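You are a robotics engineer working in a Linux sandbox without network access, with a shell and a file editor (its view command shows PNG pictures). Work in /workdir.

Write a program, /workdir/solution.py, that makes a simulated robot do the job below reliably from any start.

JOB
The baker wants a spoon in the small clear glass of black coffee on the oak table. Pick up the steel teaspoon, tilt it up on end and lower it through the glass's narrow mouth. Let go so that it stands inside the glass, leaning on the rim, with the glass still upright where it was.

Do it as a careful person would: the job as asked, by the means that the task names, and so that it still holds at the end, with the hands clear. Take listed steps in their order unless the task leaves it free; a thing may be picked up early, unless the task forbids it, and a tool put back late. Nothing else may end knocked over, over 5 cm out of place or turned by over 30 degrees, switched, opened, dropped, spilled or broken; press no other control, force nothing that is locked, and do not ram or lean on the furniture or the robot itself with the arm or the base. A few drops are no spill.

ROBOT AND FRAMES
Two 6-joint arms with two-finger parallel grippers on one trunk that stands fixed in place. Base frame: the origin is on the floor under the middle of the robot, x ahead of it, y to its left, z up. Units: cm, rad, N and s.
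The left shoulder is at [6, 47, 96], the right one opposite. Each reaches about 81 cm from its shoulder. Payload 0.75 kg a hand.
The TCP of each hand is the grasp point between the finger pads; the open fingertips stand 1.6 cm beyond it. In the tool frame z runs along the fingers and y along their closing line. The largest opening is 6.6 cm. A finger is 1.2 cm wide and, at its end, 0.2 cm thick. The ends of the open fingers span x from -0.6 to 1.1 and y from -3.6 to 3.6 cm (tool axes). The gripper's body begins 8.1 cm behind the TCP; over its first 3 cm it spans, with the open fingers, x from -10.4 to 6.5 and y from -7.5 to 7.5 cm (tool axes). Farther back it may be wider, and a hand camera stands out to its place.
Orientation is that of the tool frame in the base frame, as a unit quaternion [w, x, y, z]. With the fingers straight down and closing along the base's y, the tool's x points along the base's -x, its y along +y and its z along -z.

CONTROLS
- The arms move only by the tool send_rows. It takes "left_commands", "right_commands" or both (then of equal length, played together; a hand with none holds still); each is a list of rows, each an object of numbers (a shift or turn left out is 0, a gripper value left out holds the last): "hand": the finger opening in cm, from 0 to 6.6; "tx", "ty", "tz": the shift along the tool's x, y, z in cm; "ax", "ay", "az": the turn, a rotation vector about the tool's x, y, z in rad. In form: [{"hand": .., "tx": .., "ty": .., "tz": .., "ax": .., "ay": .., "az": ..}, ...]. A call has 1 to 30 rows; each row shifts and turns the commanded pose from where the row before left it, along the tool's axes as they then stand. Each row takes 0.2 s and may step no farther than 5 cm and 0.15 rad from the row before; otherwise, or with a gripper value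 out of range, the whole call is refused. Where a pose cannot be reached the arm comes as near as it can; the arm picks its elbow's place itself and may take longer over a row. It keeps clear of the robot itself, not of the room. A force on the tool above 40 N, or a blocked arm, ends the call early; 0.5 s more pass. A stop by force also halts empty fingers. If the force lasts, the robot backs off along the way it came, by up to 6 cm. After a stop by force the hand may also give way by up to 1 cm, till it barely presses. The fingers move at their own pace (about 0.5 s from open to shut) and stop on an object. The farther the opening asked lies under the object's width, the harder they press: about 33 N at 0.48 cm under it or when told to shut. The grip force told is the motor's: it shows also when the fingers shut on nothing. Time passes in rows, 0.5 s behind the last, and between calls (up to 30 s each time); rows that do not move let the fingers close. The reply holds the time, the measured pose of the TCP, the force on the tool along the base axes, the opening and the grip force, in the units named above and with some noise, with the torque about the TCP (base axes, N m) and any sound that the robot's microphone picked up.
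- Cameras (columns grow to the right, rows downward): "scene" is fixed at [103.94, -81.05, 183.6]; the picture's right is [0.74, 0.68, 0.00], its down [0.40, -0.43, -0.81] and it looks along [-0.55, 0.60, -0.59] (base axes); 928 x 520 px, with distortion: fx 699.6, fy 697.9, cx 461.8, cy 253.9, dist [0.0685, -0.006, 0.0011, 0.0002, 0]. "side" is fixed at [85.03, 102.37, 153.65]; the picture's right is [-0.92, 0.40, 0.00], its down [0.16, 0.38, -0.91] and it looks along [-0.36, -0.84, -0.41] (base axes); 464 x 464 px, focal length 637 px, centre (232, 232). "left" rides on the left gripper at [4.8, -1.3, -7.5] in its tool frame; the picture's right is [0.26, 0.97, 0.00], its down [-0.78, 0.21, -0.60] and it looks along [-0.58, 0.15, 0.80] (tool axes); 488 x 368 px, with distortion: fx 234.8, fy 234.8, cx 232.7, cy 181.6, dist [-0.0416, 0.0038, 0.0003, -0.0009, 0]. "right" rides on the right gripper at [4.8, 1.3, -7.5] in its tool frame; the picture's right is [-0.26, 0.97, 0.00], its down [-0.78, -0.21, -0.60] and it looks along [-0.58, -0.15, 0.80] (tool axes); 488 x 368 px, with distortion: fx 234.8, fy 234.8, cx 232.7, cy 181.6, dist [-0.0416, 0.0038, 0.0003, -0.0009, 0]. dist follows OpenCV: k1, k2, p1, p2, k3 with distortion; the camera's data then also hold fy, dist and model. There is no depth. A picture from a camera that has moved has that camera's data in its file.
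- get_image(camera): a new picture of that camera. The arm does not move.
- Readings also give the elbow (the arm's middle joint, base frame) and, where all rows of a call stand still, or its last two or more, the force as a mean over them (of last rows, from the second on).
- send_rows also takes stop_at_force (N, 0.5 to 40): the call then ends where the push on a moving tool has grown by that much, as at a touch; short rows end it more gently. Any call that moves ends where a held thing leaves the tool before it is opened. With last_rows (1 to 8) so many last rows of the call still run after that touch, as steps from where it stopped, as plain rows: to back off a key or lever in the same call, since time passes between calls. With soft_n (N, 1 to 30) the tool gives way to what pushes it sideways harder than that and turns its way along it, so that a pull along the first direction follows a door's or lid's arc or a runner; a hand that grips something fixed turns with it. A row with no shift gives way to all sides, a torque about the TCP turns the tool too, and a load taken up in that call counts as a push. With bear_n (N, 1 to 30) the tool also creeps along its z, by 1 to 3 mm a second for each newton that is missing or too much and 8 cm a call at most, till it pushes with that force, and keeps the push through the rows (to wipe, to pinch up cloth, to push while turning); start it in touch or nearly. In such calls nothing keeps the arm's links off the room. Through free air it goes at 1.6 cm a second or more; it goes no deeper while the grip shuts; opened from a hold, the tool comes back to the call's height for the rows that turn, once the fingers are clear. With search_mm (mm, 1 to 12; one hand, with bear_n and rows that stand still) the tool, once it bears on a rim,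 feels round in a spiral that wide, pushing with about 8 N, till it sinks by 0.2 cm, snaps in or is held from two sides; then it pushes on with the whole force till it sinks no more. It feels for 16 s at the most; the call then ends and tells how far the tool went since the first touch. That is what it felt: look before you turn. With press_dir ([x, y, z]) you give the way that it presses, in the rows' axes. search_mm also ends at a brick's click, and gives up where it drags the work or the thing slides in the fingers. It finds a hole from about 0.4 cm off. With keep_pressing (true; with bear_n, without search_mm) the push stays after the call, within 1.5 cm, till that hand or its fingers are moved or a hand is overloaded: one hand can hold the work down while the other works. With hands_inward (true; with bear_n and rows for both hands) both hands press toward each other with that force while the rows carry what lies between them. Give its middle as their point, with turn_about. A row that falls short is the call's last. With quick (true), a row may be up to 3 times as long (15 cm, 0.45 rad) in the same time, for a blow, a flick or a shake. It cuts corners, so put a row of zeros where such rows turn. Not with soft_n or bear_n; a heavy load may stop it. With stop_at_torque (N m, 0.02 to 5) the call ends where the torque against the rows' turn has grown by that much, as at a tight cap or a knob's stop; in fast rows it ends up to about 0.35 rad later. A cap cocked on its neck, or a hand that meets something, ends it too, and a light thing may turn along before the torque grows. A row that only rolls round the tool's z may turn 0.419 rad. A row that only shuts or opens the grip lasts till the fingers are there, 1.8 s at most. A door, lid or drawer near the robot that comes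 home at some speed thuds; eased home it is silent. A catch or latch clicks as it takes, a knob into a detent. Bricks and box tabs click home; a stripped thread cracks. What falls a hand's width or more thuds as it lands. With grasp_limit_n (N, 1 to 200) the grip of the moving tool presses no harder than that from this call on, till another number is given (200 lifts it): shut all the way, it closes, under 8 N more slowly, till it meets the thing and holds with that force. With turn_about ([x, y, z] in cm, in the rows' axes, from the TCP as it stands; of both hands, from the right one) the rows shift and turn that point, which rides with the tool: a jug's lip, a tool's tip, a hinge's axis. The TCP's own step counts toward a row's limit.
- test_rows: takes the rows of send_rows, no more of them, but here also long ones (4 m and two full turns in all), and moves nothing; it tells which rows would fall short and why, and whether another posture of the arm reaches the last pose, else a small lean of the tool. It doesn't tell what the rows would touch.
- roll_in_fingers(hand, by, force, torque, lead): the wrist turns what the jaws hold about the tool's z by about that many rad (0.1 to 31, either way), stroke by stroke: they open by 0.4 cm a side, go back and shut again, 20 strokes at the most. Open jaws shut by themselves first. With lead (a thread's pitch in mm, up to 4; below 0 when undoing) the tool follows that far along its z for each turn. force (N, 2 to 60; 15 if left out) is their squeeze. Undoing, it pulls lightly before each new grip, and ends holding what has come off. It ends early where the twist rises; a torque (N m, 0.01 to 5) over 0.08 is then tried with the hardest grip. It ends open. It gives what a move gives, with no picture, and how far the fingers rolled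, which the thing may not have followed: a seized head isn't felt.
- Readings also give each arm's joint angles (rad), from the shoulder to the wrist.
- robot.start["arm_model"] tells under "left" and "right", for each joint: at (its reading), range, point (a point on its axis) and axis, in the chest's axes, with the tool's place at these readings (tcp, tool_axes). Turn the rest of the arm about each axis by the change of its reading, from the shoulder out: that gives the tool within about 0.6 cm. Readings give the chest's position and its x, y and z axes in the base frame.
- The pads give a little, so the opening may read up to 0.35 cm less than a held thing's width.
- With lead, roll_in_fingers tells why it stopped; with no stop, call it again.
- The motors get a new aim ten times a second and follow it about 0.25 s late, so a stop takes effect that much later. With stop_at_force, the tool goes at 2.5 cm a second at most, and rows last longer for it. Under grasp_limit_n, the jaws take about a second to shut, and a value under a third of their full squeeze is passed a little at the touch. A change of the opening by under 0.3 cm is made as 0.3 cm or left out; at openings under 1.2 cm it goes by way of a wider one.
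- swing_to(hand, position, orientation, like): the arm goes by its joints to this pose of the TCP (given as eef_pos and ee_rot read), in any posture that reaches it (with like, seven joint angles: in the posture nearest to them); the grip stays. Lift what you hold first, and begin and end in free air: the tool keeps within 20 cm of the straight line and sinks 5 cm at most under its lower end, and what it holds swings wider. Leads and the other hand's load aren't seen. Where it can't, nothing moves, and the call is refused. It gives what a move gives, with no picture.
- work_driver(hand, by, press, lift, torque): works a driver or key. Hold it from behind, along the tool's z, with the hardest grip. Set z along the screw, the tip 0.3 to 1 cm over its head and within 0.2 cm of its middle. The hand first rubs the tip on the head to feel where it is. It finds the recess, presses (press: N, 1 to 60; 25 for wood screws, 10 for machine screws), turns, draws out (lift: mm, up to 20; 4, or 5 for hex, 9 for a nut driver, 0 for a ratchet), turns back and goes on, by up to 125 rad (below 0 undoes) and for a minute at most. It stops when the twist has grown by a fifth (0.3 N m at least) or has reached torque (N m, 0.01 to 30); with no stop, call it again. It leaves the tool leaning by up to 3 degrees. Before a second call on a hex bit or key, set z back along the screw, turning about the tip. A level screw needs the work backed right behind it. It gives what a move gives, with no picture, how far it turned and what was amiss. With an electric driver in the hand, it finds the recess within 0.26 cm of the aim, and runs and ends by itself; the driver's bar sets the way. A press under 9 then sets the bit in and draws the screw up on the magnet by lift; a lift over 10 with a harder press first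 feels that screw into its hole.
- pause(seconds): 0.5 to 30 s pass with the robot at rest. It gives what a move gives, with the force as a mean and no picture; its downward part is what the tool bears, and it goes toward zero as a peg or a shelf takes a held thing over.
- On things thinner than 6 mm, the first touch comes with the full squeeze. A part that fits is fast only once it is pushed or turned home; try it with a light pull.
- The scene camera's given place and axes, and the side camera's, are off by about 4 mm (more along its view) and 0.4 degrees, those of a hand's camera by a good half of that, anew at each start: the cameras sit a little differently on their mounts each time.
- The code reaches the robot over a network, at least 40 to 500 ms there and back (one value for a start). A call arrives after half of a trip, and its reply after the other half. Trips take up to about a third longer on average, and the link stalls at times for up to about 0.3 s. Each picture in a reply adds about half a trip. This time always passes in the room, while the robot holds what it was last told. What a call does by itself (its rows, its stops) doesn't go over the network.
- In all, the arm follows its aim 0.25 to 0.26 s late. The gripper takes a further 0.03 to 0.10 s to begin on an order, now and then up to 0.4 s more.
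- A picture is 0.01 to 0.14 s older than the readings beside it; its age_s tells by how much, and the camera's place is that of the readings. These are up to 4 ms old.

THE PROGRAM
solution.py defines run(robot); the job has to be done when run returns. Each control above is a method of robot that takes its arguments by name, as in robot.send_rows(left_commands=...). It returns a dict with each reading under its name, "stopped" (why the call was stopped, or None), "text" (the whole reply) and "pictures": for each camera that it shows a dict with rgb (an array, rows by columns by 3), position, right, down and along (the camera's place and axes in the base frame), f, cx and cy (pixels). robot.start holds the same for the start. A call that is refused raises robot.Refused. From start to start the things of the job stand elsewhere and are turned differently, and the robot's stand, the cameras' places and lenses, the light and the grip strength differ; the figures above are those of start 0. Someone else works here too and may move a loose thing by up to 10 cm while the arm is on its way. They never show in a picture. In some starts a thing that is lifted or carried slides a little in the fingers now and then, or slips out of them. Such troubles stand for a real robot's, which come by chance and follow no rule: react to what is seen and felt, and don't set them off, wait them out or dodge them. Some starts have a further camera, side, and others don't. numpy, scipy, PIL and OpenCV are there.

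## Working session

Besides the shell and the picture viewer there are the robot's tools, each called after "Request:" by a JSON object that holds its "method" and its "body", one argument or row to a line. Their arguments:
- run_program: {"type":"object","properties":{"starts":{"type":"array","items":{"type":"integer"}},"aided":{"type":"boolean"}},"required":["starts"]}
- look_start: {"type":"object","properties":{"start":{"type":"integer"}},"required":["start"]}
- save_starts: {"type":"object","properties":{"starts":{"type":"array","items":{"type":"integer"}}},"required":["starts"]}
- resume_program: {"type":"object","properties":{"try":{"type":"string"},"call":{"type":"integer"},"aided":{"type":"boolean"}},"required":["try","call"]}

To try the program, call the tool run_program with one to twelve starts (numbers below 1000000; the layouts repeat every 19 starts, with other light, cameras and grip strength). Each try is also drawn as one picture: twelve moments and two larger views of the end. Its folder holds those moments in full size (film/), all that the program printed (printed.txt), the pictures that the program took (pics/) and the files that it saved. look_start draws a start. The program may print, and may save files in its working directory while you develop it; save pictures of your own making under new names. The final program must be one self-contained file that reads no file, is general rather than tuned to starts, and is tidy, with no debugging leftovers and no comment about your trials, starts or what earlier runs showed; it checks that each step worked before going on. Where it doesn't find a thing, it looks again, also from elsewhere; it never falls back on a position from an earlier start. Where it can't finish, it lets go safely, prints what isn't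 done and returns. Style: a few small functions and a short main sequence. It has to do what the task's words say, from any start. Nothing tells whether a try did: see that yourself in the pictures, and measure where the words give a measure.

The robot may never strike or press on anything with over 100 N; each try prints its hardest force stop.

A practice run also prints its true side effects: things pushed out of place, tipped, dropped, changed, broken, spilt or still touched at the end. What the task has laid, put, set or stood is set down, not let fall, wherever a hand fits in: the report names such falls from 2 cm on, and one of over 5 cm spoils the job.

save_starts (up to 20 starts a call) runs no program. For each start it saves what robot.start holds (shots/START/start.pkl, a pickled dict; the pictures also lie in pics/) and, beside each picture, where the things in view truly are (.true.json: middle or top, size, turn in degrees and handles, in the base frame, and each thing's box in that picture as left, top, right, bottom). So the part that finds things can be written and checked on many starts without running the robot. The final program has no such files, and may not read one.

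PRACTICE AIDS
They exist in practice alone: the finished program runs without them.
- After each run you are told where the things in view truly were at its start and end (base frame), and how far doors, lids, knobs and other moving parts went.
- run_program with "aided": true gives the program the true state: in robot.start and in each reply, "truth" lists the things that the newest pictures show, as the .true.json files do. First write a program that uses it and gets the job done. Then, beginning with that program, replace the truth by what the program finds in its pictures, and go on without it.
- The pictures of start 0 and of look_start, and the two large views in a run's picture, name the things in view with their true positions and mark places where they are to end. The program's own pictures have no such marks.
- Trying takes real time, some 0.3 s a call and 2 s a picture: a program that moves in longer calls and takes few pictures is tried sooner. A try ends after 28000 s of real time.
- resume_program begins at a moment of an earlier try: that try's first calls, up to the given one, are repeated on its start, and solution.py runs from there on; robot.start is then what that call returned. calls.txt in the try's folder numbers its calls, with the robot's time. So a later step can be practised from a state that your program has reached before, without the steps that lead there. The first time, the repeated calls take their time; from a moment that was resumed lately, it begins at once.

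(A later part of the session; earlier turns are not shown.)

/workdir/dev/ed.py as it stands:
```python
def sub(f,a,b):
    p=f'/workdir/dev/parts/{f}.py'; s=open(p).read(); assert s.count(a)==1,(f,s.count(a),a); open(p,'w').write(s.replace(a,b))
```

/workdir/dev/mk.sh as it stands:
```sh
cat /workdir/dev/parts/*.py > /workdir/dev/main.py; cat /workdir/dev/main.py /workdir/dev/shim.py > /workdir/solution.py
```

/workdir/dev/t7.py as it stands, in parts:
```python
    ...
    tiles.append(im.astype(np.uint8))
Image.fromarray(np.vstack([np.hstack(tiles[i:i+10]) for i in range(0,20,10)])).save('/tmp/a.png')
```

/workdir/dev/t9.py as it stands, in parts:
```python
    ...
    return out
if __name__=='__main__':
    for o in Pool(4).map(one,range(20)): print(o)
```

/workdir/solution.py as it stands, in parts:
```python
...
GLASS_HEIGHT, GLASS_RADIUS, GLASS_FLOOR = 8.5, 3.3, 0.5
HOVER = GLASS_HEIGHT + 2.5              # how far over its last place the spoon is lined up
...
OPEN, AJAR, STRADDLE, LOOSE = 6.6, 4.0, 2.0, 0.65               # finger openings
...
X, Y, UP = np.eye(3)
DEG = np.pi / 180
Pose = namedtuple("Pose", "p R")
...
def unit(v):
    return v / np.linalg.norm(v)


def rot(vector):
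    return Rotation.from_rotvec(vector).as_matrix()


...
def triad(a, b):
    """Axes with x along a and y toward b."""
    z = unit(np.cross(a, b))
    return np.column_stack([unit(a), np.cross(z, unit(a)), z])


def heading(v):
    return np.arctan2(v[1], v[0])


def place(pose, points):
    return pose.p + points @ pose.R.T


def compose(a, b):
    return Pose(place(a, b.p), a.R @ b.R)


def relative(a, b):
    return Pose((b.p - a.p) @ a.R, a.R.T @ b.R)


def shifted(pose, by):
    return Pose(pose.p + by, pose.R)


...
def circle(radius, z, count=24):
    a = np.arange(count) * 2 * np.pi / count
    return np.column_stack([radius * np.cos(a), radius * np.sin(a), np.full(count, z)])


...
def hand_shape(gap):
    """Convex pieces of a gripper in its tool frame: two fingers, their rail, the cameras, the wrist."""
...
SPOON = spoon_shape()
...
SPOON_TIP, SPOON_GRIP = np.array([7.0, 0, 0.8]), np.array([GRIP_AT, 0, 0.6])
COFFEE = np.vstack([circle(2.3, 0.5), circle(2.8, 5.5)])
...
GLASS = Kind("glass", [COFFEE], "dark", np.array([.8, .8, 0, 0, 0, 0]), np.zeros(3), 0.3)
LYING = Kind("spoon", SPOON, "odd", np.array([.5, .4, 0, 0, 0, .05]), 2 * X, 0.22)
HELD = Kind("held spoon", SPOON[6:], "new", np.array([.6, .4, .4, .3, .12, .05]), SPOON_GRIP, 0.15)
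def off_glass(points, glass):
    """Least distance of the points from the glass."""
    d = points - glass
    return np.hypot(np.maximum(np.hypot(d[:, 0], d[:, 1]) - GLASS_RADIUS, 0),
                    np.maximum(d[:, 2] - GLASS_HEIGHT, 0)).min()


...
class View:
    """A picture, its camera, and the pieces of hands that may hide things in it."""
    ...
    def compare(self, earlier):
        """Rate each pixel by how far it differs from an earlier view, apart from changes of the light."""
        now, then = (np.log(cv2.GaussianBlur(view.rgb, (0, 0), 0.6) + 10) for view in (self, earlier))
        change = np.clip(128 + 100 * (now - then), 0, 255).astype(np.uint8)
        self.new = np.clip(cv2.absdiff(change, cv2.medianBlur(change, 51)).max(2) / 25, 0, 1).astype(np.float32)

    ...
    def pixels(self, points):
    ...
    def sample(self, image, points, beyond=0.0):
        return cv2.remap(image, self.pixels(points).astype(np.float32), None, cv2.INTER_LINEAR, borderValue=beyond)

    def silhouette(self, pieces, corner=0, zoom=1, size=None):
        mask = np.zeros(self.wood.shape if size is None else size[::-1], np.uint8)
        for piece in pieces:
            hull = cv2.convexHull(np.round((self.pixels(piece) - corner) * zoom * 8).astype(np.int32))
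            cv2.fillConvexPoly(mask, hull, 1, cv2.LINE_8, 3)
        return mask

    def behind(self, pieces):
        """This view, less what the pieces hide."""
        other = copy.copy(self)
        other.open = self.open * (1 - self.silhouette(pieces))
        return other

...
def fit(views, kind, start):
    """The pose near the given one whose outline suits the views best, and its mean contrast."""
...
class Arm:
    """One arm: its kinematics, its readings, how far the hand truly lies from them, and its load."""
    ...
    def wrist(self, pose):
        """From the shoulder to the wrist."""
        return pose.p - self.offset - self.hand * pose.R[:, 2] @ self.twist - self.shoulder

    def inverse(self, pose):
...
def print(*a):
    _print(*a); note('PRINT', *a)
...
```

Request:
{"method": "run_program", "body": {
  "starts": [6,14,3,16],
  "aided": true
}}

```text
start 6: the program ran to its end; ended at 83 s after 59 calls; force stops 0; side effects: none; picture: runs/008_start6/film.png
truly, at the start (base frame, cm): teaspoon middle [56.3, 22.1, 90.7], turned -30.0 degrees; coffee glass middle [49.4, 1.7, 94.3], turned 97.0 degrees
truly, at the end (base frame, cm): teaspoon middle [50.8, 1.5, 96.5], turned 161.0 degrees; coffee glass middle [49.4, 1.7, 94.3], turned 97.0 degrees
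truly, parts that move: probe thermometer button slides from 0 (shut) to 4 (open) mm: -0 at the start, -0 to -0 on the way, -0 at the end

start 14: the program ran to its end; ended at 270 s after 147 calls; force stops 0; side effects: none; picture: runs/008_start14/film.png
truly, at the start (base frame, cm): teaspoon middle [50.2, 9.9, 90.7], turned -141.0 degrees; coffee glass middle [55.1, -6.0, 94.3], turned -153.0 degrees
truly, at the end (base frame, cm): teaspoon middle [56.6, 6.5, 90.8], turned -47.0 degrees; coffee glass middle [55.1, -6.0, 94.3], turned -153.0 degrees; white dough scraper middle [83.9, -11.9, 90.8], turned 55.0 degrees; flour brush middle [67.9, -28.3, 93.9], turned 50.0 degrees
truly, parts that move: probe thermometer button slides from 0 (shut) to 4 (open) mm: -0 at the start, -0 to -0 on the way, -0 at the end
SETBACK the spoon is not where it was
SETBACK the spoon cannot be stood in the glass as it is held
SETBACK the spoon cannot be stood in the glass as it is held
SETBACK the spoon lies where no hand can take it
SETBACK the spoon is not where it was

start 3: the program crashed; ended at 153 s after 107 calls; force stops 0; side effects: none; picture: runs/008_start3/film.png
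truly, at the start (base frame, cm): teaspoon middle [58.1, 23.5, 90.7], turned 159.0 degrees; coffee glass middle [60.4, -1.1, 94.3], turned -77.0 degrees
truly, at the end (base frame, cm): teaspoon middle [54.4, 23.6, 90.7], turned 77.0 degrees; coffee glass middle [60.4, -1.1, 94.3], turned -77.0 degrees; flour brush middle [71.4, -10.6, 93.9], turned 50.0 degrees; white dough scraper middle [87.5, 5.8, 90.8], turned 55.0 degrees; probe thermometer middle [82.9, -14.7, 91.0], turned 45.0 degrees
truly, parts that move: probe thermometer button slides from 0 (shut) to 4 (open) mm: -0 at the start, -0 to -0 on the way, -0 at the end
SETBACK the spoon is not where it was
SETBACK the spoon is not where it was
SETBACK the spoon is not where it was
SETBACK the spoon is not where it was
Traceback (most recent call last):
  File "solution.py", line 763, in run
    job.pick_up(hold)
    ~~~~~~~~~~~^^^^^^
  File "solution.py", line 658, in pick_up
    self.straddle(hold)
    ~~~~~~~~~~~~~^^^^^^
  File "solution.py", line 638, in straddle
    self.spoon = self.track(LYING, self.spoon, [view.behind([self.glass + COFFEE])])
                 ~~~~~~~~~~^^^^^^^^^^^^^^^^^^^^^^^^^^^^^^^^^^^^^^^^^^^^^^^^^^^^^^^^^
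  File "solution.py", line 605, in track
    raise Setback(f"the {kind.name} is not where it was")
<run_path>.Setback: the spoon is not where it was

During handling of the above exception, another exception occurred:

Traceback (most recent call last):
  File "solution.py", line 807, in run
    _run(_Spy(robot))
    ~~~~^^^^^^^^^^^^^
  File "solution.py", line 768, in run
    job.draw_back()
    ~~~~~~~~~~~~~^^
  File "solution.py", line 745, in draw_back
    arm.move(shifted(arm.pose, -6 * arm.pose.R[:, 2] + UP), 1.0)
    ~~~~~~~~^^^^^^^^^^^^^^^^^^^^^^^^^^^^^^^^^^^^^^^^^^^^^^^^^^^^
  File "solution.py", line 453, in move
    raise Setback(f"the {self.side} hand did not get where it was sent")
<run_path>.Setback: the left hand did not get where it was sent

start 16: the program ran to its end; ended at 105 s after 62 calls; force stops 0; side effects: none; picture: runs/008_start16/film.png
truly, at the start (base frame, cm): teaspoon middle [47.6, 20.2, 90.7], turned -32.0 degrees; coffee glass middle [62.3, 6.2, 94.3], turned 160.0 degrees
truly, at the end (base frame, cm): teaspoon middle [63.1, 5.0, 96.5], turned 123.0 degrees; coffee glass middle [62.3, 6.2, 94.3], turned 160.0 degrees
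truly, parts that move: probe thermometer button slides from 0 (shut) to 4 (open) mm: -0 at the start, -0 to -0 on the way, -0 at the end
```

```bash
cd /workdir; cat > dev/lg.sh <<'E'
grep -vE "^ +(view|to |left|right|tie [0-9]|travel)|track glass" /workdir/runs/$1/log.txt | sed -E 's/ +/ /g; s/np.int64//g; s/\[ /[/g; s/ \]/]/g' | cut -c1-170
E
sh dev/lg.sh 008_start14; echo; sh dev/lg.sh 008_start3
```

```text
 TRUTH teaspoon [50.2, 9.9, 90.7] -141.0 0 [90.0, 91.4]
 TRUTH coffee glass [55.1, -6.0, 94.3] -153.0 0 [90.0, 98.5]
find glass [56.54 -5.93 90.] 0.0 [0.41 0.4 0.4 0.08]
find spoon [51.54 10.01 90.] -140.8 [0.43 0.27 0.18 0.13]
slide to [57.97 5.85 91.94]
straddle Hold(along=1.0, lean=(10), tilt=(5), skew=0, side=1)
 track spoon [0.09 -0.04 0.] [0. 0. -1.49] 0.48
 track spoon [0.05 0.15 0.] [0. 0. 0.66] 0.58
down [-0.07 0.02 0.11] [-0.51 0.14 0.28]
 TRUTH teaspoon [55.4, 6.8, 90.8] -46.0 176 [89.7, 91.9]
find glass [56.54 -5.95 90.] 0.0 [0.42 0.42 0.05 0.]
find spoon [44.35 8.55 90.] -129.77 [0.42 0.31 0.29 0.21]
straddle Hold(along=-2.8, lean=12, tilt=0, skew=0, side=1)
 track spoon [0.35 -0.49 0.] [0. 0. 0.74] 0.0
PRINT SETBACK the spoon is not where it was
find glass [56.53 -5.95 90.] 0.0 [0.41 0.4 0.07 0.02]
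find spoon [56.81 7.02 90.] -44.28 [0.31 0.3 0.29 0.29]
straddle Hold(along=-2.8, lean=17, tilt=0, skew=0, side=1)
 track spoon [-0.35 0.27 0.] [0. 0. -5.68] 0.41
 track spoon [0.62 -0.76 0.] [0. 0. 1.08] 0.43
down [0.06 0.06 0.55] [-0.28 -0.06 -0.28]
 TRUTH teaspoon [55.1, 6.5, 104.5] -48.0 169 [102.6, 106.5]
 TRUTH teaspoon [55.1, 6.5, 104.6] -48.0 169 [102.6, 106.6]
find glass [56.53 -5.96 90.] 0.0 [0.4 0.4 0.09 0.08]
 TRUTH teaspoon [54.0, -4.8, 114.8] -110.0 89 [107.7, 121.8]
 TRUTH teaspoon [54.0, -4.8, 114.8] -109.0 89 [107.7, 121.8]
 TRUTH teaspoon [54.6, -5.8, 108.8] -48.0 88 [101.8, 115.9]
 TRUTH teaspoon [54.6, -5.8, 108.9] -48.0 88 [101.9, 115.9]
load [0.44 0.39 0.51 0.45] tip [56.21 -6.04 102.12] by [-0.19 -0.16 0.42] [178.16 4.15 -4.33]
PRINT SETBACK the spoon cannot be stood in the glass as it is held
 TRUTH teaspoon [55.7, 6.3, 90.8] -47.0 176 [89.7, 91.9]
find glass [56.52 -5.95 90.] 0.0 [0.41 0.41 0.06 0.03]
find spoon [56.93 6.77 90.] -43.69 [0.31 0.29 0.25 0.16]
straddle Hold(along=-2.8, lean=17, tilt=0, skew=0, side=1)
 track spoon [-0.32 0.07 0.] [0. 0. -6.4] 0.42
 track spoon [-0.14 0.33 0.] [0. 0. 1.79] 0.5
down [-0.02 0.13 0.32] [-0.38 -0.43 0.29]
 TRUTH teaspoon [55.6, 6.4, 104.5] -49.0 170 [102.6, 106.4]
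find glass [56.53 -5.96 90.] 0.0 [0.4 0.4 0.12 0.08]
 TRUTH teaspoon [53.9, -4.9, 113.5] -56.0 85 [106.4, 120.6]
 TRUTH teaspoon [55.4, -5.4, 108.0] -64.0 88 [101.0, 115.0]
 TRUTH teaspoon [55.4, -5.4, 108.0] -65.0 88 [100.9, 115.0]
load [0.34 0.35 0.43 0.37] tip [57.75 -5.05 100.55] by [1.15 0.69 -1.3] [175.32 -3.31 -6.74]
PRINT SETBACK the spoon cannot be stood in the glass as it is held
 TRUTH teaspoon [56.6, 6.5, 90.8] -47.0 176 [89.7, 91.9]
find glass [56.53 -5.95 90.] 0.0 [0.4 0.4 0.04 0.02]
find spoon [58.54 6.2 90.] 133.58 [0.3 0.3 0.25 0.14]
PRINT SETBACK the spoon lies where no hand can take it
find glass [56.53 -5.95 90.] 0.0 [0.4 0.4 0.04 0.02]
find spoon [57.96 6.87 90.] 133.09 [0.28 0.28 0.25 0.21]
slide to [48.33 9.21 91.6]
straddle Hold(along=1.0, lean=(-20), tilt=(-10), skew=0, side=-1)
 track spoon [0. 0. 0.] [0. 0. 0.] 0.0
PRINT SETBACK the spoon is not where it was

 TRUTH teaspoon [58.1, 23.5, 90.7] 159.0 0 [90.0, 91.4]
 TRUTH coffee glass [60.4, -1.1, 94.3] -77.0 0 [90.0, 98.5]
 tie failed 25 5
find glass [60.7 -1.4 90.] 0.0 [0.53 0.08 0.05 0.05]
find spoon [58.06 23.37 90.] 158.9 [0.41 0.4 0.19 0.15]
slide to [54.24 23.84 91.6]
straddle Hold(along=1.0, lean=(-5), tilt=(0), skew=0, side=-1)
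 track spoon [0.11 0.05 0.] [0. 0. -0.41] 0.61
 track spoon [0.03 -0.13 0.] [0. 0. -0.07] 0.52
down [0.12 0.03 0.22] [-0.08 -0.65 -0.24]
 TRUTH teaspoon [54.4, 23.6, 90.7] 77.0 18 [89.6, 91.9]
find glass [60.61 -1.43 90.] 0.0 [0.47 0.47 0.08 0.06]
find spoon [54.48 23.33 90.] 75.88 [0.39 0.19 0.18 0.15]
straddle Hold(along=-2.8, lean=12, tilt=0, skew=0, side=1)
 track spoon [-0.06 -0. 0.] [0. 0. -0.57] 0.44
 track spoon [0. 0. 0.] [0. 0. 0.] 0.0
PRINT SETBACK the spoon is not where it was
find glass [60.58 -1.42 90.] 0.0 [0.46 0.46 0.06 0.05]
find spoon [54.42 23.18 90.] 74.76 [0.44 0.42 0.16 0.16]
straddle Hold(along=-2.8, lean=12, tilt=0, skew=0, side=1)
 track spoon [-0.03 0.01 0.] [0. 0. 0.75] 0.5
 track spoon [0. 0. 0.] [0. 0. 0.] 0.0
PRINT SETBACK the spoon is not where it was
find glass [60.58 -1.41 90.] 0.0 [0.47 0.47 0.09 0.06]
find spoon [54.55 23.04 90.] 74.38 [0.46 0.35 0.2 0.16]
straddle Hold(along=-2.8, lean=12, tilt=0, skew=0, side=1)
 track spoon [-0.16 0.09 0.] [0. 0. 0.77] 0.45
 track spoon [0. 0. 0.] [0. 0. 0.] 0.0
PRINT SETBACK the spoon is not where it was
find glass [60.54 -1.4 90.] 0.0 [0.45 0.45 0.07 0.07]
find spoon [54.43 23.16 90.] 74.69 [0.44 0.42 0.22 0.22]
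straddle Hold(along=-2.8, lean=12, tilt=0, skew=0, side=1)
 track spoon [-0.07 0.01 0.] [0. 0. 0.49] 0.46
 track spoon [0. 0. 0.] [0. 0. 0.] 0.0
PRINT SETBACK the spoon is not where it was
```

```bash
cd /workdir; cat > dev/show.py <<'E'
# show.py RUN COLS SCALE n n n ... : views by number, with hand silhouettes
import pickle,sys,numpy as np,cv2
from PIL import Image
sys.path.insert(0,'/workdir')
import solution as S
def load(run):
    D=pickle.load(open(f'/workdir/runs/{run}/data.pkl','rb')); D['by']={v['n']:v for v in D['views']}; return D
def view(D,n):
    v=D['by'][n]; V=S.View(D['pics'][n]); V.pose=S.Pose(*v['pose'])
    return V.behind([S.place(S.Pose(*a[0]),p) for side,a in v['arms'].items() for p in S.hand_shape(a[1])[:2 if side==v['camera'] else None]])
if __name__=='__main__':
    cols,sc=int(sys.argv[1]),float(sys.argv[2]); t=[]
    for a in sys.argv[3:]:
        if '_' in a: D=load(a); continue
        V=view(D,int(a)); im=V.rgb.astype(np.uint8).copy()
        cv2.drawContours(im,cv2.findContours((V.open<.5).astype(np.uint8),cv2.RETR_LIST,cv2.CHAIN_APPROX_NONE)[0],-1,(0,255,255),1)
        k=min(488*sc/im.shape[1],368*sc/im.shape[0]); im=cv2.resize(im,None,fx=k,fy=k,interpolation=cv2.INTER_AREA)
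        c=np.zeros((int(368*sc)+1,int(488*sc)+1,3),np.uint8); c[:im.shape[0],:im.shape[1]]=im; cv2.putText(c,a,(3,16),0,.6,(255,255,0)); t.append(c)
    t+=[t[0]*0]*(-len(t)%cols)
    Image.fromarray(np.vstack([np.hstack(t[i:i+cols]) for i in range(0,len(t),cols)])).save('/tmp/a.png')
E
grep -nE "view left|find spoon|track spoon" runs/008_start3/log.txt | sed -E 's/ +/ /g' | cut -c1-40 | head -16 | tr '\n' ';'; echo;  grep -nE "view left|find spoon|track spoon" runs/008_start14/log.txt | sed -E 's/ +/ /g' | cut -c1-40 | head -16| tr '\n' ';'
```

```text
11: view left 6;12:find spoon [58.06 23.37 90. ] 158.9 [;20: view left 7;25: track spoon [0.11 0.05 0. ] [ 0. 0. ;30: view left 10;35: track spoon [ 0.03 -0.13 0. ] [ 0. 0;64: view left 16;65:find spoon [54.48 23.33 90. ] 75.88 [;71: view left 17;76: track spoon [-0.06 -0. 0. ] [ 0. 0. ;81: view left 20;86: track spoon [0. 0. 0.] [0. 0. 0.] 0.;105: view left 26;106:find spoon [54.42 23.18 90. ] 74.76 ;111: view left 27;116: track spoon [-0.03 0.01 0. ] [0. 0.;
13: view left 6;14:find spoon [51.54 10.01 90. ] -140.8 ;20: view left 7;25: track spoon [ 0.09 -0.04 0. ] [ 0. 0;30: view left 10;35: track spoon [0.05 0.15 0. ] [0. 0. 0;68: view left 16;69:find spoon [44.35 8.55 90. ] -129.77 ;76: view left 17;81: track spoon [ 0.35 -0.49 0. ] [0. 0.;92: view left 23;93:find spoon [56.81 7.02 90. ] -44.28 [;98: view left 24;103: track spoon [-0.35 0.27 0. ] [ 0. 0;108: view left 27;113: track spoon [ 0.62 -0.76 0. ] [0. 0;
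```

```bash
cd /workdir; python dev/show.py 3 1 008_start3 10 17 20 008_start14 16 23 27
```

```text
(no output)
```

View /tmp/a.png

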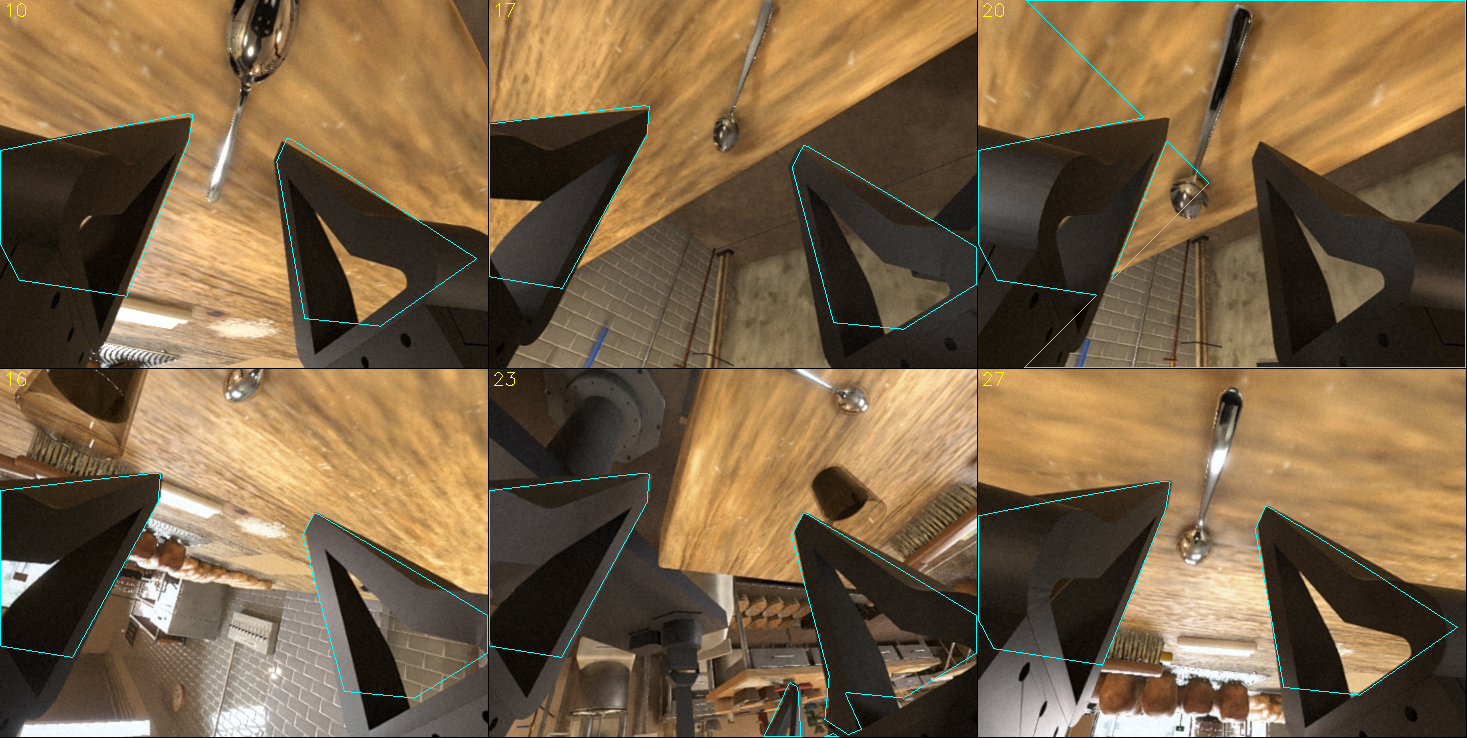

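```bash
cd /workdir; python - <<'E'
import sys,re; sys.path.insert(0,'dev')
from ed import sub
sub('2_seeing','''        other = copy.copy(self)
        other.open = self.open * (1 - self.silhouette(pieces))
''','''        other = copy.copy(self)
        ahead = [piece for piece in pieces if ((piece - self.pose.p) @ self.pose.R[:, 2]).min() > 1]
        other.open = self.open * (1 - cv2.dilate(self.silhouette(ahead), np.ones((5, 5))))
''')
E
sh dev/mk.sh; cat > /tmp/d.py <<'E'
import sys,types; sys.path[:0]=['/workdir','/workdir/dev']
from solution import *
import show
D=show.load('008_start14')
st=pickle.load(open('shots/14/start.pkl','rb')) if 0 else None
import pickle
st=pickle.load(open('shots/14/start.pkl','rb')); arm=Arm(types.SimpleNamespace(start=st),'left')
for S_ in D['states']:
    held=relative(Pose(*S_['tool']),Pose(*S_['spoon'])); glass=S_['glass']
    tip, grip = place(held, SPOON_TIP), place(held, SPOON_GRIP); print('tip',tip,'grip',grip)
    for lean, aside in itertools.product((12, 3,-4), (25, -15)):
        ahead = rot((heading(glass - arm.shoulder) + aside * DEG) * UP)[:, 0]
        R = triad(-UP - np.tan(lean * DEG) * ahead, ahead) @ triad(tip - grip, UP).T
        pose = Pose(glass + (GLASS_FLOOR + 0.4) * UP - 0.04 * lean * ahead - R @ tip, R)
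        ends, hand = (pose, shifted(pose, HOVER * UP)), place(pose, np.vstack(hand_shape(AJAR)))
        print(lean,aside,np.array([np.linalg.norm(arm.wrist(e)) for e in ends]),np.array([arm.inverse(e)[5] for e in ends]),round(hand[:,2].min()-90,1),round(off_glass(hand,glass),2))
FLIP=Pose(np.array([0,0,1.5]),rot(4*DEG*Y)@rot(np.pi*X))
sc=[v['n'] for v in D['views'] if v['camera']=='scene']
for n in (15,22,24,27):
    V=show.view(D,n); T=D['by'][n]['truth']['teaspoon']; p=Pose(np.r_[np.array(T['centre'][:2])+(1.45,0.05),90],rot(T['yaw']*DEG*UP))
    rev=Pose(p.p,rot(np.pi*UP)@p.R)
    print(n,D['by'][n]['camera'],[(r[0].p[:2]-p.p[:2],round(float(r[1]),2)) for r in (fit([V],LYING,x) for x in (p,compose(p,FLIP),compose(p,Pose(np.array([0,0,1.5]),rot(-4*DEG*Y)@rot(np.pi*X))),rev,compose(rev,FLIP)))])
E
python /tmp/d.py | sed 's/array//g'; python dev/show.py 2 1.3 008_start14 15 22
```

```text
tip [-8.41  0.2   4.17] grip [ 0.71 -0.23  0.6 ]
12 25 [61.08 64.7 ] [0.94 1.08] 5.9 0.67
12 -15 [59.76 63.46] [0.74 1.  ] 5.9 0.67
3 25 [58.3  61.61] [0.66 0.94] 4.1 0.94
3 -15 [56.72 60.11] [0.44 0.78] 4.1 0.94
-4 25 [56.42 59.39] [0.59 0.75] 2.6 1.0
-4 -15 [54.64 57.7 ] [0.34 0.51] 2.6 1.0
tip [-10.06  -1.17   5.29] grip [-1.04 -0.77  1.47]
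12 25 [62.5  66.45] [0.99 1.13] 8.2 2.63
12 -15 [60.83 64.88] [0.9  1.05] 8.2 2.63
3 25 [59.36 63.05] [0.76 1.  ] 6.4 2.92
3 -15 [57.37 61.18] [0.5 0.9] 6.4 2.92
-4 25 [57.15 60.54] [0.62 0.9 ] 4.9 2.96
-4 -15 [54.92 58.44] [0.36 0.59] 4.9 2.96
15 scene [(([0.2 , 0.09]), 0.33), (([-0.01,  0.01]), 0.41), (([-0.08,  0.11]), 0.43), (([-0.07,  0.38]), 0.31), (([-0.53,  0.59]), 0.24)]
22 scene [(([-0.24,  0.46]), 0.34), (([-0.02,  0.07]), 0.4), (([-0.05,  0.05]), 0.37), (([0.22, 0.07]), 0.29), (([-0.34,  0.55]), 0.24)]
24 left [(([-0.24,  0.34]), 0.43), (([ 0.16, -0.08]), 0.34), (([-0.6 ,  0.89]), 0.38), (([0., 0.]), 0.0), (([0., 0.]), 0.0)]
27 left [(([ 0.22, -0.34]), 0.47), (([-0.09,  0.05]), 0.49), (([ 0.17, -0.11]), 0.44), (([ 0.22, -0.24]), 0.21), (([ 0.31, -0.18]), 0.31)]
```

View /tmp/a.png

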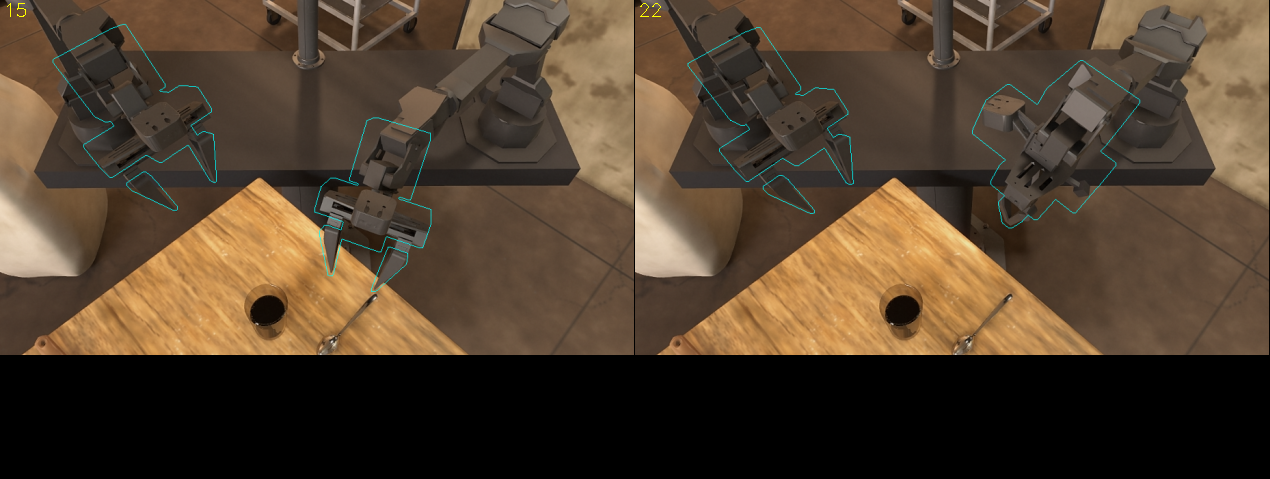

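```bash
cd /workdir; cat > dev/t10.py <<'E'
import sys,types; sys.path[:0]=['/workdir','/workdir/dev']
from solution import *
import show
def true_tip(S_):
    T=S_['truth']['teaspoon']; G=S_['truth']['coffee glass']; c=np.array(T['centre'])
    ax=unit(c-np.array(T['handles'][0])); t=T['tilt']*DEG; y=T['yaw']*DEG
    if T['tilt']>20 and T['tilt']<160: ax=np.array([abs(np.cos(t))*np.cos(y),abs(np.cos(t))*np.sin(y),-np.sin(t)])
    return c+7*ax+np.r_[S_['glass'][:2]-G['centre'][:2],0], ax
if __name__=='__main__':
  for run in sys.argv[1:]:
    D=show.load(run)
    for S_ in D['states']:
        if S_['was'] is None: continue
        tip,ax=true_tip(S_); was,sp=Pose(*S_['was']),Pose(*S_['spoon'])
        V=[show.view(D,n) for n in S_['views']]
        for v,b in zip(V,S_['backdrops']): v.compare(show.view(D,b))
        print(run,S_['views'],'h %.1f'%(tip[2]-98.5),'prior',place(was,SPOON_TIP)-tip,'fit',place(sp,SPOON_TIP)-tip,'axis %.0f'%(np.arccos(sp.R[:,0]@ax)/DEG),np.array([fit([v],HELD._replace(spread=HELD.spread*0),sp)[1] for v in V]),'glass',*[(fit([v],GLASS,Pose(S_['glass'],np.eye(3)))[0].p-S_['glass'])[:2] for v in V])
E
python dev/t10.py 008_start6 008_start16 008_start14; grep -A34 "^entry" runs/008_start16/log.txt | sed -E 's/ +/ /g' | cut -c1-110 | grep -vE "view|tie|track" | head -24
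```

```text
008_start6 [18, 19] h 3.0 prior [-0.36 -0.06  0.29] fit [-0.29 -0.49  0.47] axis 6 [0.47 0.59] glass [0.09 0.09] [-0.1  -0.11]
008_start6 [20, 21] h 1.1 prior [-0.32 -0.47  0.64] fit [-0.57 -0.5   0.56] axis 8 [0.33 0.66] glass [0.1  0.11] [-0.12 -0.12]
008_start16 [18, 19] h 2.8 prior [0.37 0.44 0.49] fit [-0.32 -0.34  0.16] axis 11 [0.54 0.66] glass [0.06 0.08] [-0.08 -0.31]
008_start16 [20, 21] h 3.4 prior [-0.25  0.22  0.  ] fit [-0.4   0.28  0.15] axis 12 [0.45 0.65] glass [0.08 0.06] [-0.06 -0.29]
008_start16 [22, 23] h 1.3 prior [-0.45  0.42  0.29] fit [-0.53  0.41  0.02] axis 13 [0.5  0.63] glass [0.06 0.07] [-0.07 -0.33]
008_start14 [35, 36] h 3.4 prior [ 0.24  0.06 -0.2 ] fit [ 0.05 -0.1   0.22] axis 2 [0.34 0.68] glass [0.12 0.04] [-0.12 -0.14]
008_start14 [52, 53] h 2.5 prior [-0.3  -0.14  0.85] fit [ 0.85  0.55 -0.45] axis 4 [0.24 0.61] glass [0.16 0.06] [-0.15 -0.09]
entry [ 62.28 5.29 101.01]
 to [ 62.28 5.29 107.01]
 left 73.9 [ 62.26 5.35 106.99] 0.66 [3.1, -3.4, 4.4] 
 to [ 62.28 5.29 104.01]
 left 75.6 [ 62.33 5.43 104.11] 0.66 [0.3, -4.3, 5.5] 
 to [ 62.28 5.29 102.01]
 left 77.0 [ 62.37 5.34 102.04] 0.66 [2.3, -3.6, 4.8] 
 to [ 62.28 5.29 101.01]
 left 78.3 [ 62.28 5.41 100.97] 0.66 [2.9, -1.8, 4.9] 
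 TRUTH teaspoon [62.3, 5.6, 97.5] 101.0 86 [90.4, 104.6]
 left 81.5 [ 62.23 5.43 100.88] 3.97 [-2.4, 4.7, -0.8] 
 to [ 56.54 6.54 103.46]
 left 83.1 [ 56.93 5.96 103.12] 3.97 [14.4, -15.0, -2.6] 
 to [ 56.1 6.93 110.92]
 left 85.0 [ 55.83 6.97 110.4 ] 3.97 [0.3, 0.1, -8.1] 
 left 86.2 [ 55.79 6.97 110.49] 6.56 [1.8, -1.9, -7.5] 
 travel left [ 0.86 0.09 0. 1.08 -0. 1.99 0.86]
 left 93.0 [ 37.19 18.5 115.6 ] 6.56 [0.3, 0.3, -9.0] 
 left 94.9 [ 29.21 18.69 118.82] 6.56 [0.3, 0.7, -8.9] 
 to [ 29.67 19.26 117.93]
 left 96.1 [ 29.61 19.12 117.87] 6.56 [11.3, -14.0, 14.1] 
 TRUTH teaspoon [63.1, 5.0, 96.5] 123.0 61 [89.9, 103.0]
 travel right [ 0. -0.33 0. 1.58 -0. 1.9 0. ]
 right 103.9 [ 29.49 -47.67 114.93] 6.59 [10.4, 1.9, 9.2] 
```

```bash
cd /workdir; cat > dev/t11.py <<'E'
import sys,types; sys.path[:0]=['/workdir','/workdir/dev']
from solution import *
import show
from t10 import true_tip
from PIL import Image
tiles=[]
for a in sys.argv[1:]:
    run,k=a.split(':'); D=show.load(run); S_=D['states'][int(k)]
    V=[show.view(D,n) for n in S_['views']]
    for v,b in zip(V,S_['backdrops']):
        v.compare(show.view(D,b)); c0=S_['glass']+(0,0,10.5)
        z=15*np.linalg.norm(c0-v.pose.p)/v.f[0]; corner=v.pixels(c0)-np.array([90,190])/z
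        M=np.array([[z,0,-corner[0]*z],[0,z,-corner[1]*z]]); w=lambda im: np.clip(cv2.warpAffine(im,M,(180,380),flags=cv2.INTER_CUBIC),0,255).astype(np.uint8)
        ims=[w(v.rgb),w(np.dstack([v.new*255]*3))]
        for im in ims[1:]:
            if S_['spoon'] is not None:
                m=v.silhouette([place(Pose(*S_['spoon']),p) for p in SPOON],corner,z,(180,380)); cv2.drawContours(im,cv2.findContours(m,1,1)[0],-1,(255,0,0),1)
            tip,ax=true_tip(S_); p=((v.pixels(np.array([tip,tip-14*ax]))-corner)*z).astype(int); cv2.line(im,p[0],p[1],(0,255,0),1)
        for im in ims:
            m=v.silhouette([S_['glass']+COFFEE],corner,z,(180,380)); cv2.drawContours(im,cv2.findContours(m,1,1)[0],-1,(0,255,255),1)
            for p in ((v.pixels(S_['glass']+circle(3.3,8.5))-corner)*z).astype(int): cv2.circle(im,p,1,(0,255,255),-1)
        tiles.append(np.vstack(ims))
Image.fromarray(np.hstack(tiles)).save('/tmp/a.png')
E
python dev/t11.py 008_start6:0 008_start6:1 008_start16:0 008_start14:1
```

```text
(no output)
```

View /tmp/a.png

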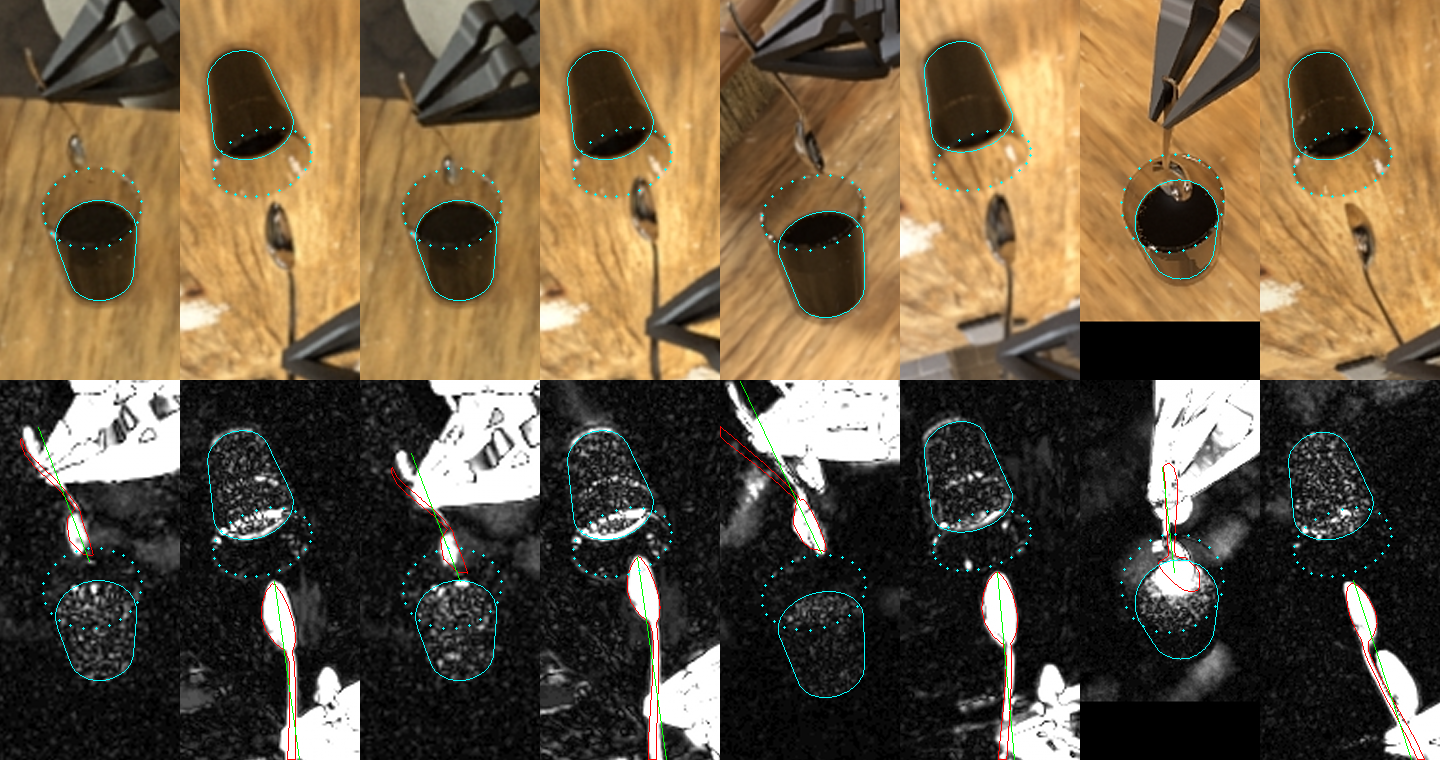

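```bash
cd /workdir; cat > /tmp/d.py <<'E'
import sys,types; sys.path[:0]=['/workdir','/workdir/dev']
from solution import *
import show
from scipy.optimize import minimize
sets=[]
for run in ('008_start6','008_start16','008_start14','008_start3'):
    D=show.load(run); g=D['views'][-1]['glass']; Vs=[]
    for v in D['views'][:14]:
        V=show.view(D,v['n'])
        if V.sample(V.open,(g+COFFEE)[None]).mean()>0.97 and (v['camera']=='left' or not any(c==v['camera'] for c,_ in Vs) and v['n']>6): Vs.append((v['camera'],V))
    sets.append((g,[V for _,V in Vs])); print(run,[c for c,_ in Vs])
def cost(x):
    sh=np.vstack([circle(x[0],x[1]),circle(x[2],x[3])]); tot=0
    for i,(g,Vs) in enumerate(sets):
        for V in Vs:
            c=V.pixels(g+3*UP); z=4; corner=c-80; M=np.array([[z,0,-corner[0]*z],[0,z,-corner[1]*z]])
            if not hasattr(V,'big'): V.big=cv2.warpAffine(V.dark,M,(640,640))-0.45
            m=V.silhouette([sh+g+(x[4+2*i],x[5+2*i],0)],corner,z,(640,640)); tot-=(V.big*m).sum()*(np.linalg.norm(V.pose.p-g)/V.f[0]/z)**2
    return tot
x0=np.r_[2.3,.5,2.8,5.5,np.zeros(8)]
r=minimize(cost,x0,method='Powell',options=dict(xtol=0.02,direc=np.eye(12)*0.2,maxiter=6)); print(r.x,cost(x0),r.fun)
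E
python /tmp/d.py
```

```text
008_start6 ['right', 'scene']
008_start16 ['left', 'left', 'scene', 'right']
008_start14 ['scene', 'right']
008_start3 ['scene', 'right', 'left']
[ 2.16  0.14  2.7   5.46  0.04 -0.05 -0.   -0.17 -0.1  -0.01 -0.11  0.02] -184.32131948483627 -188.81993742935714
```

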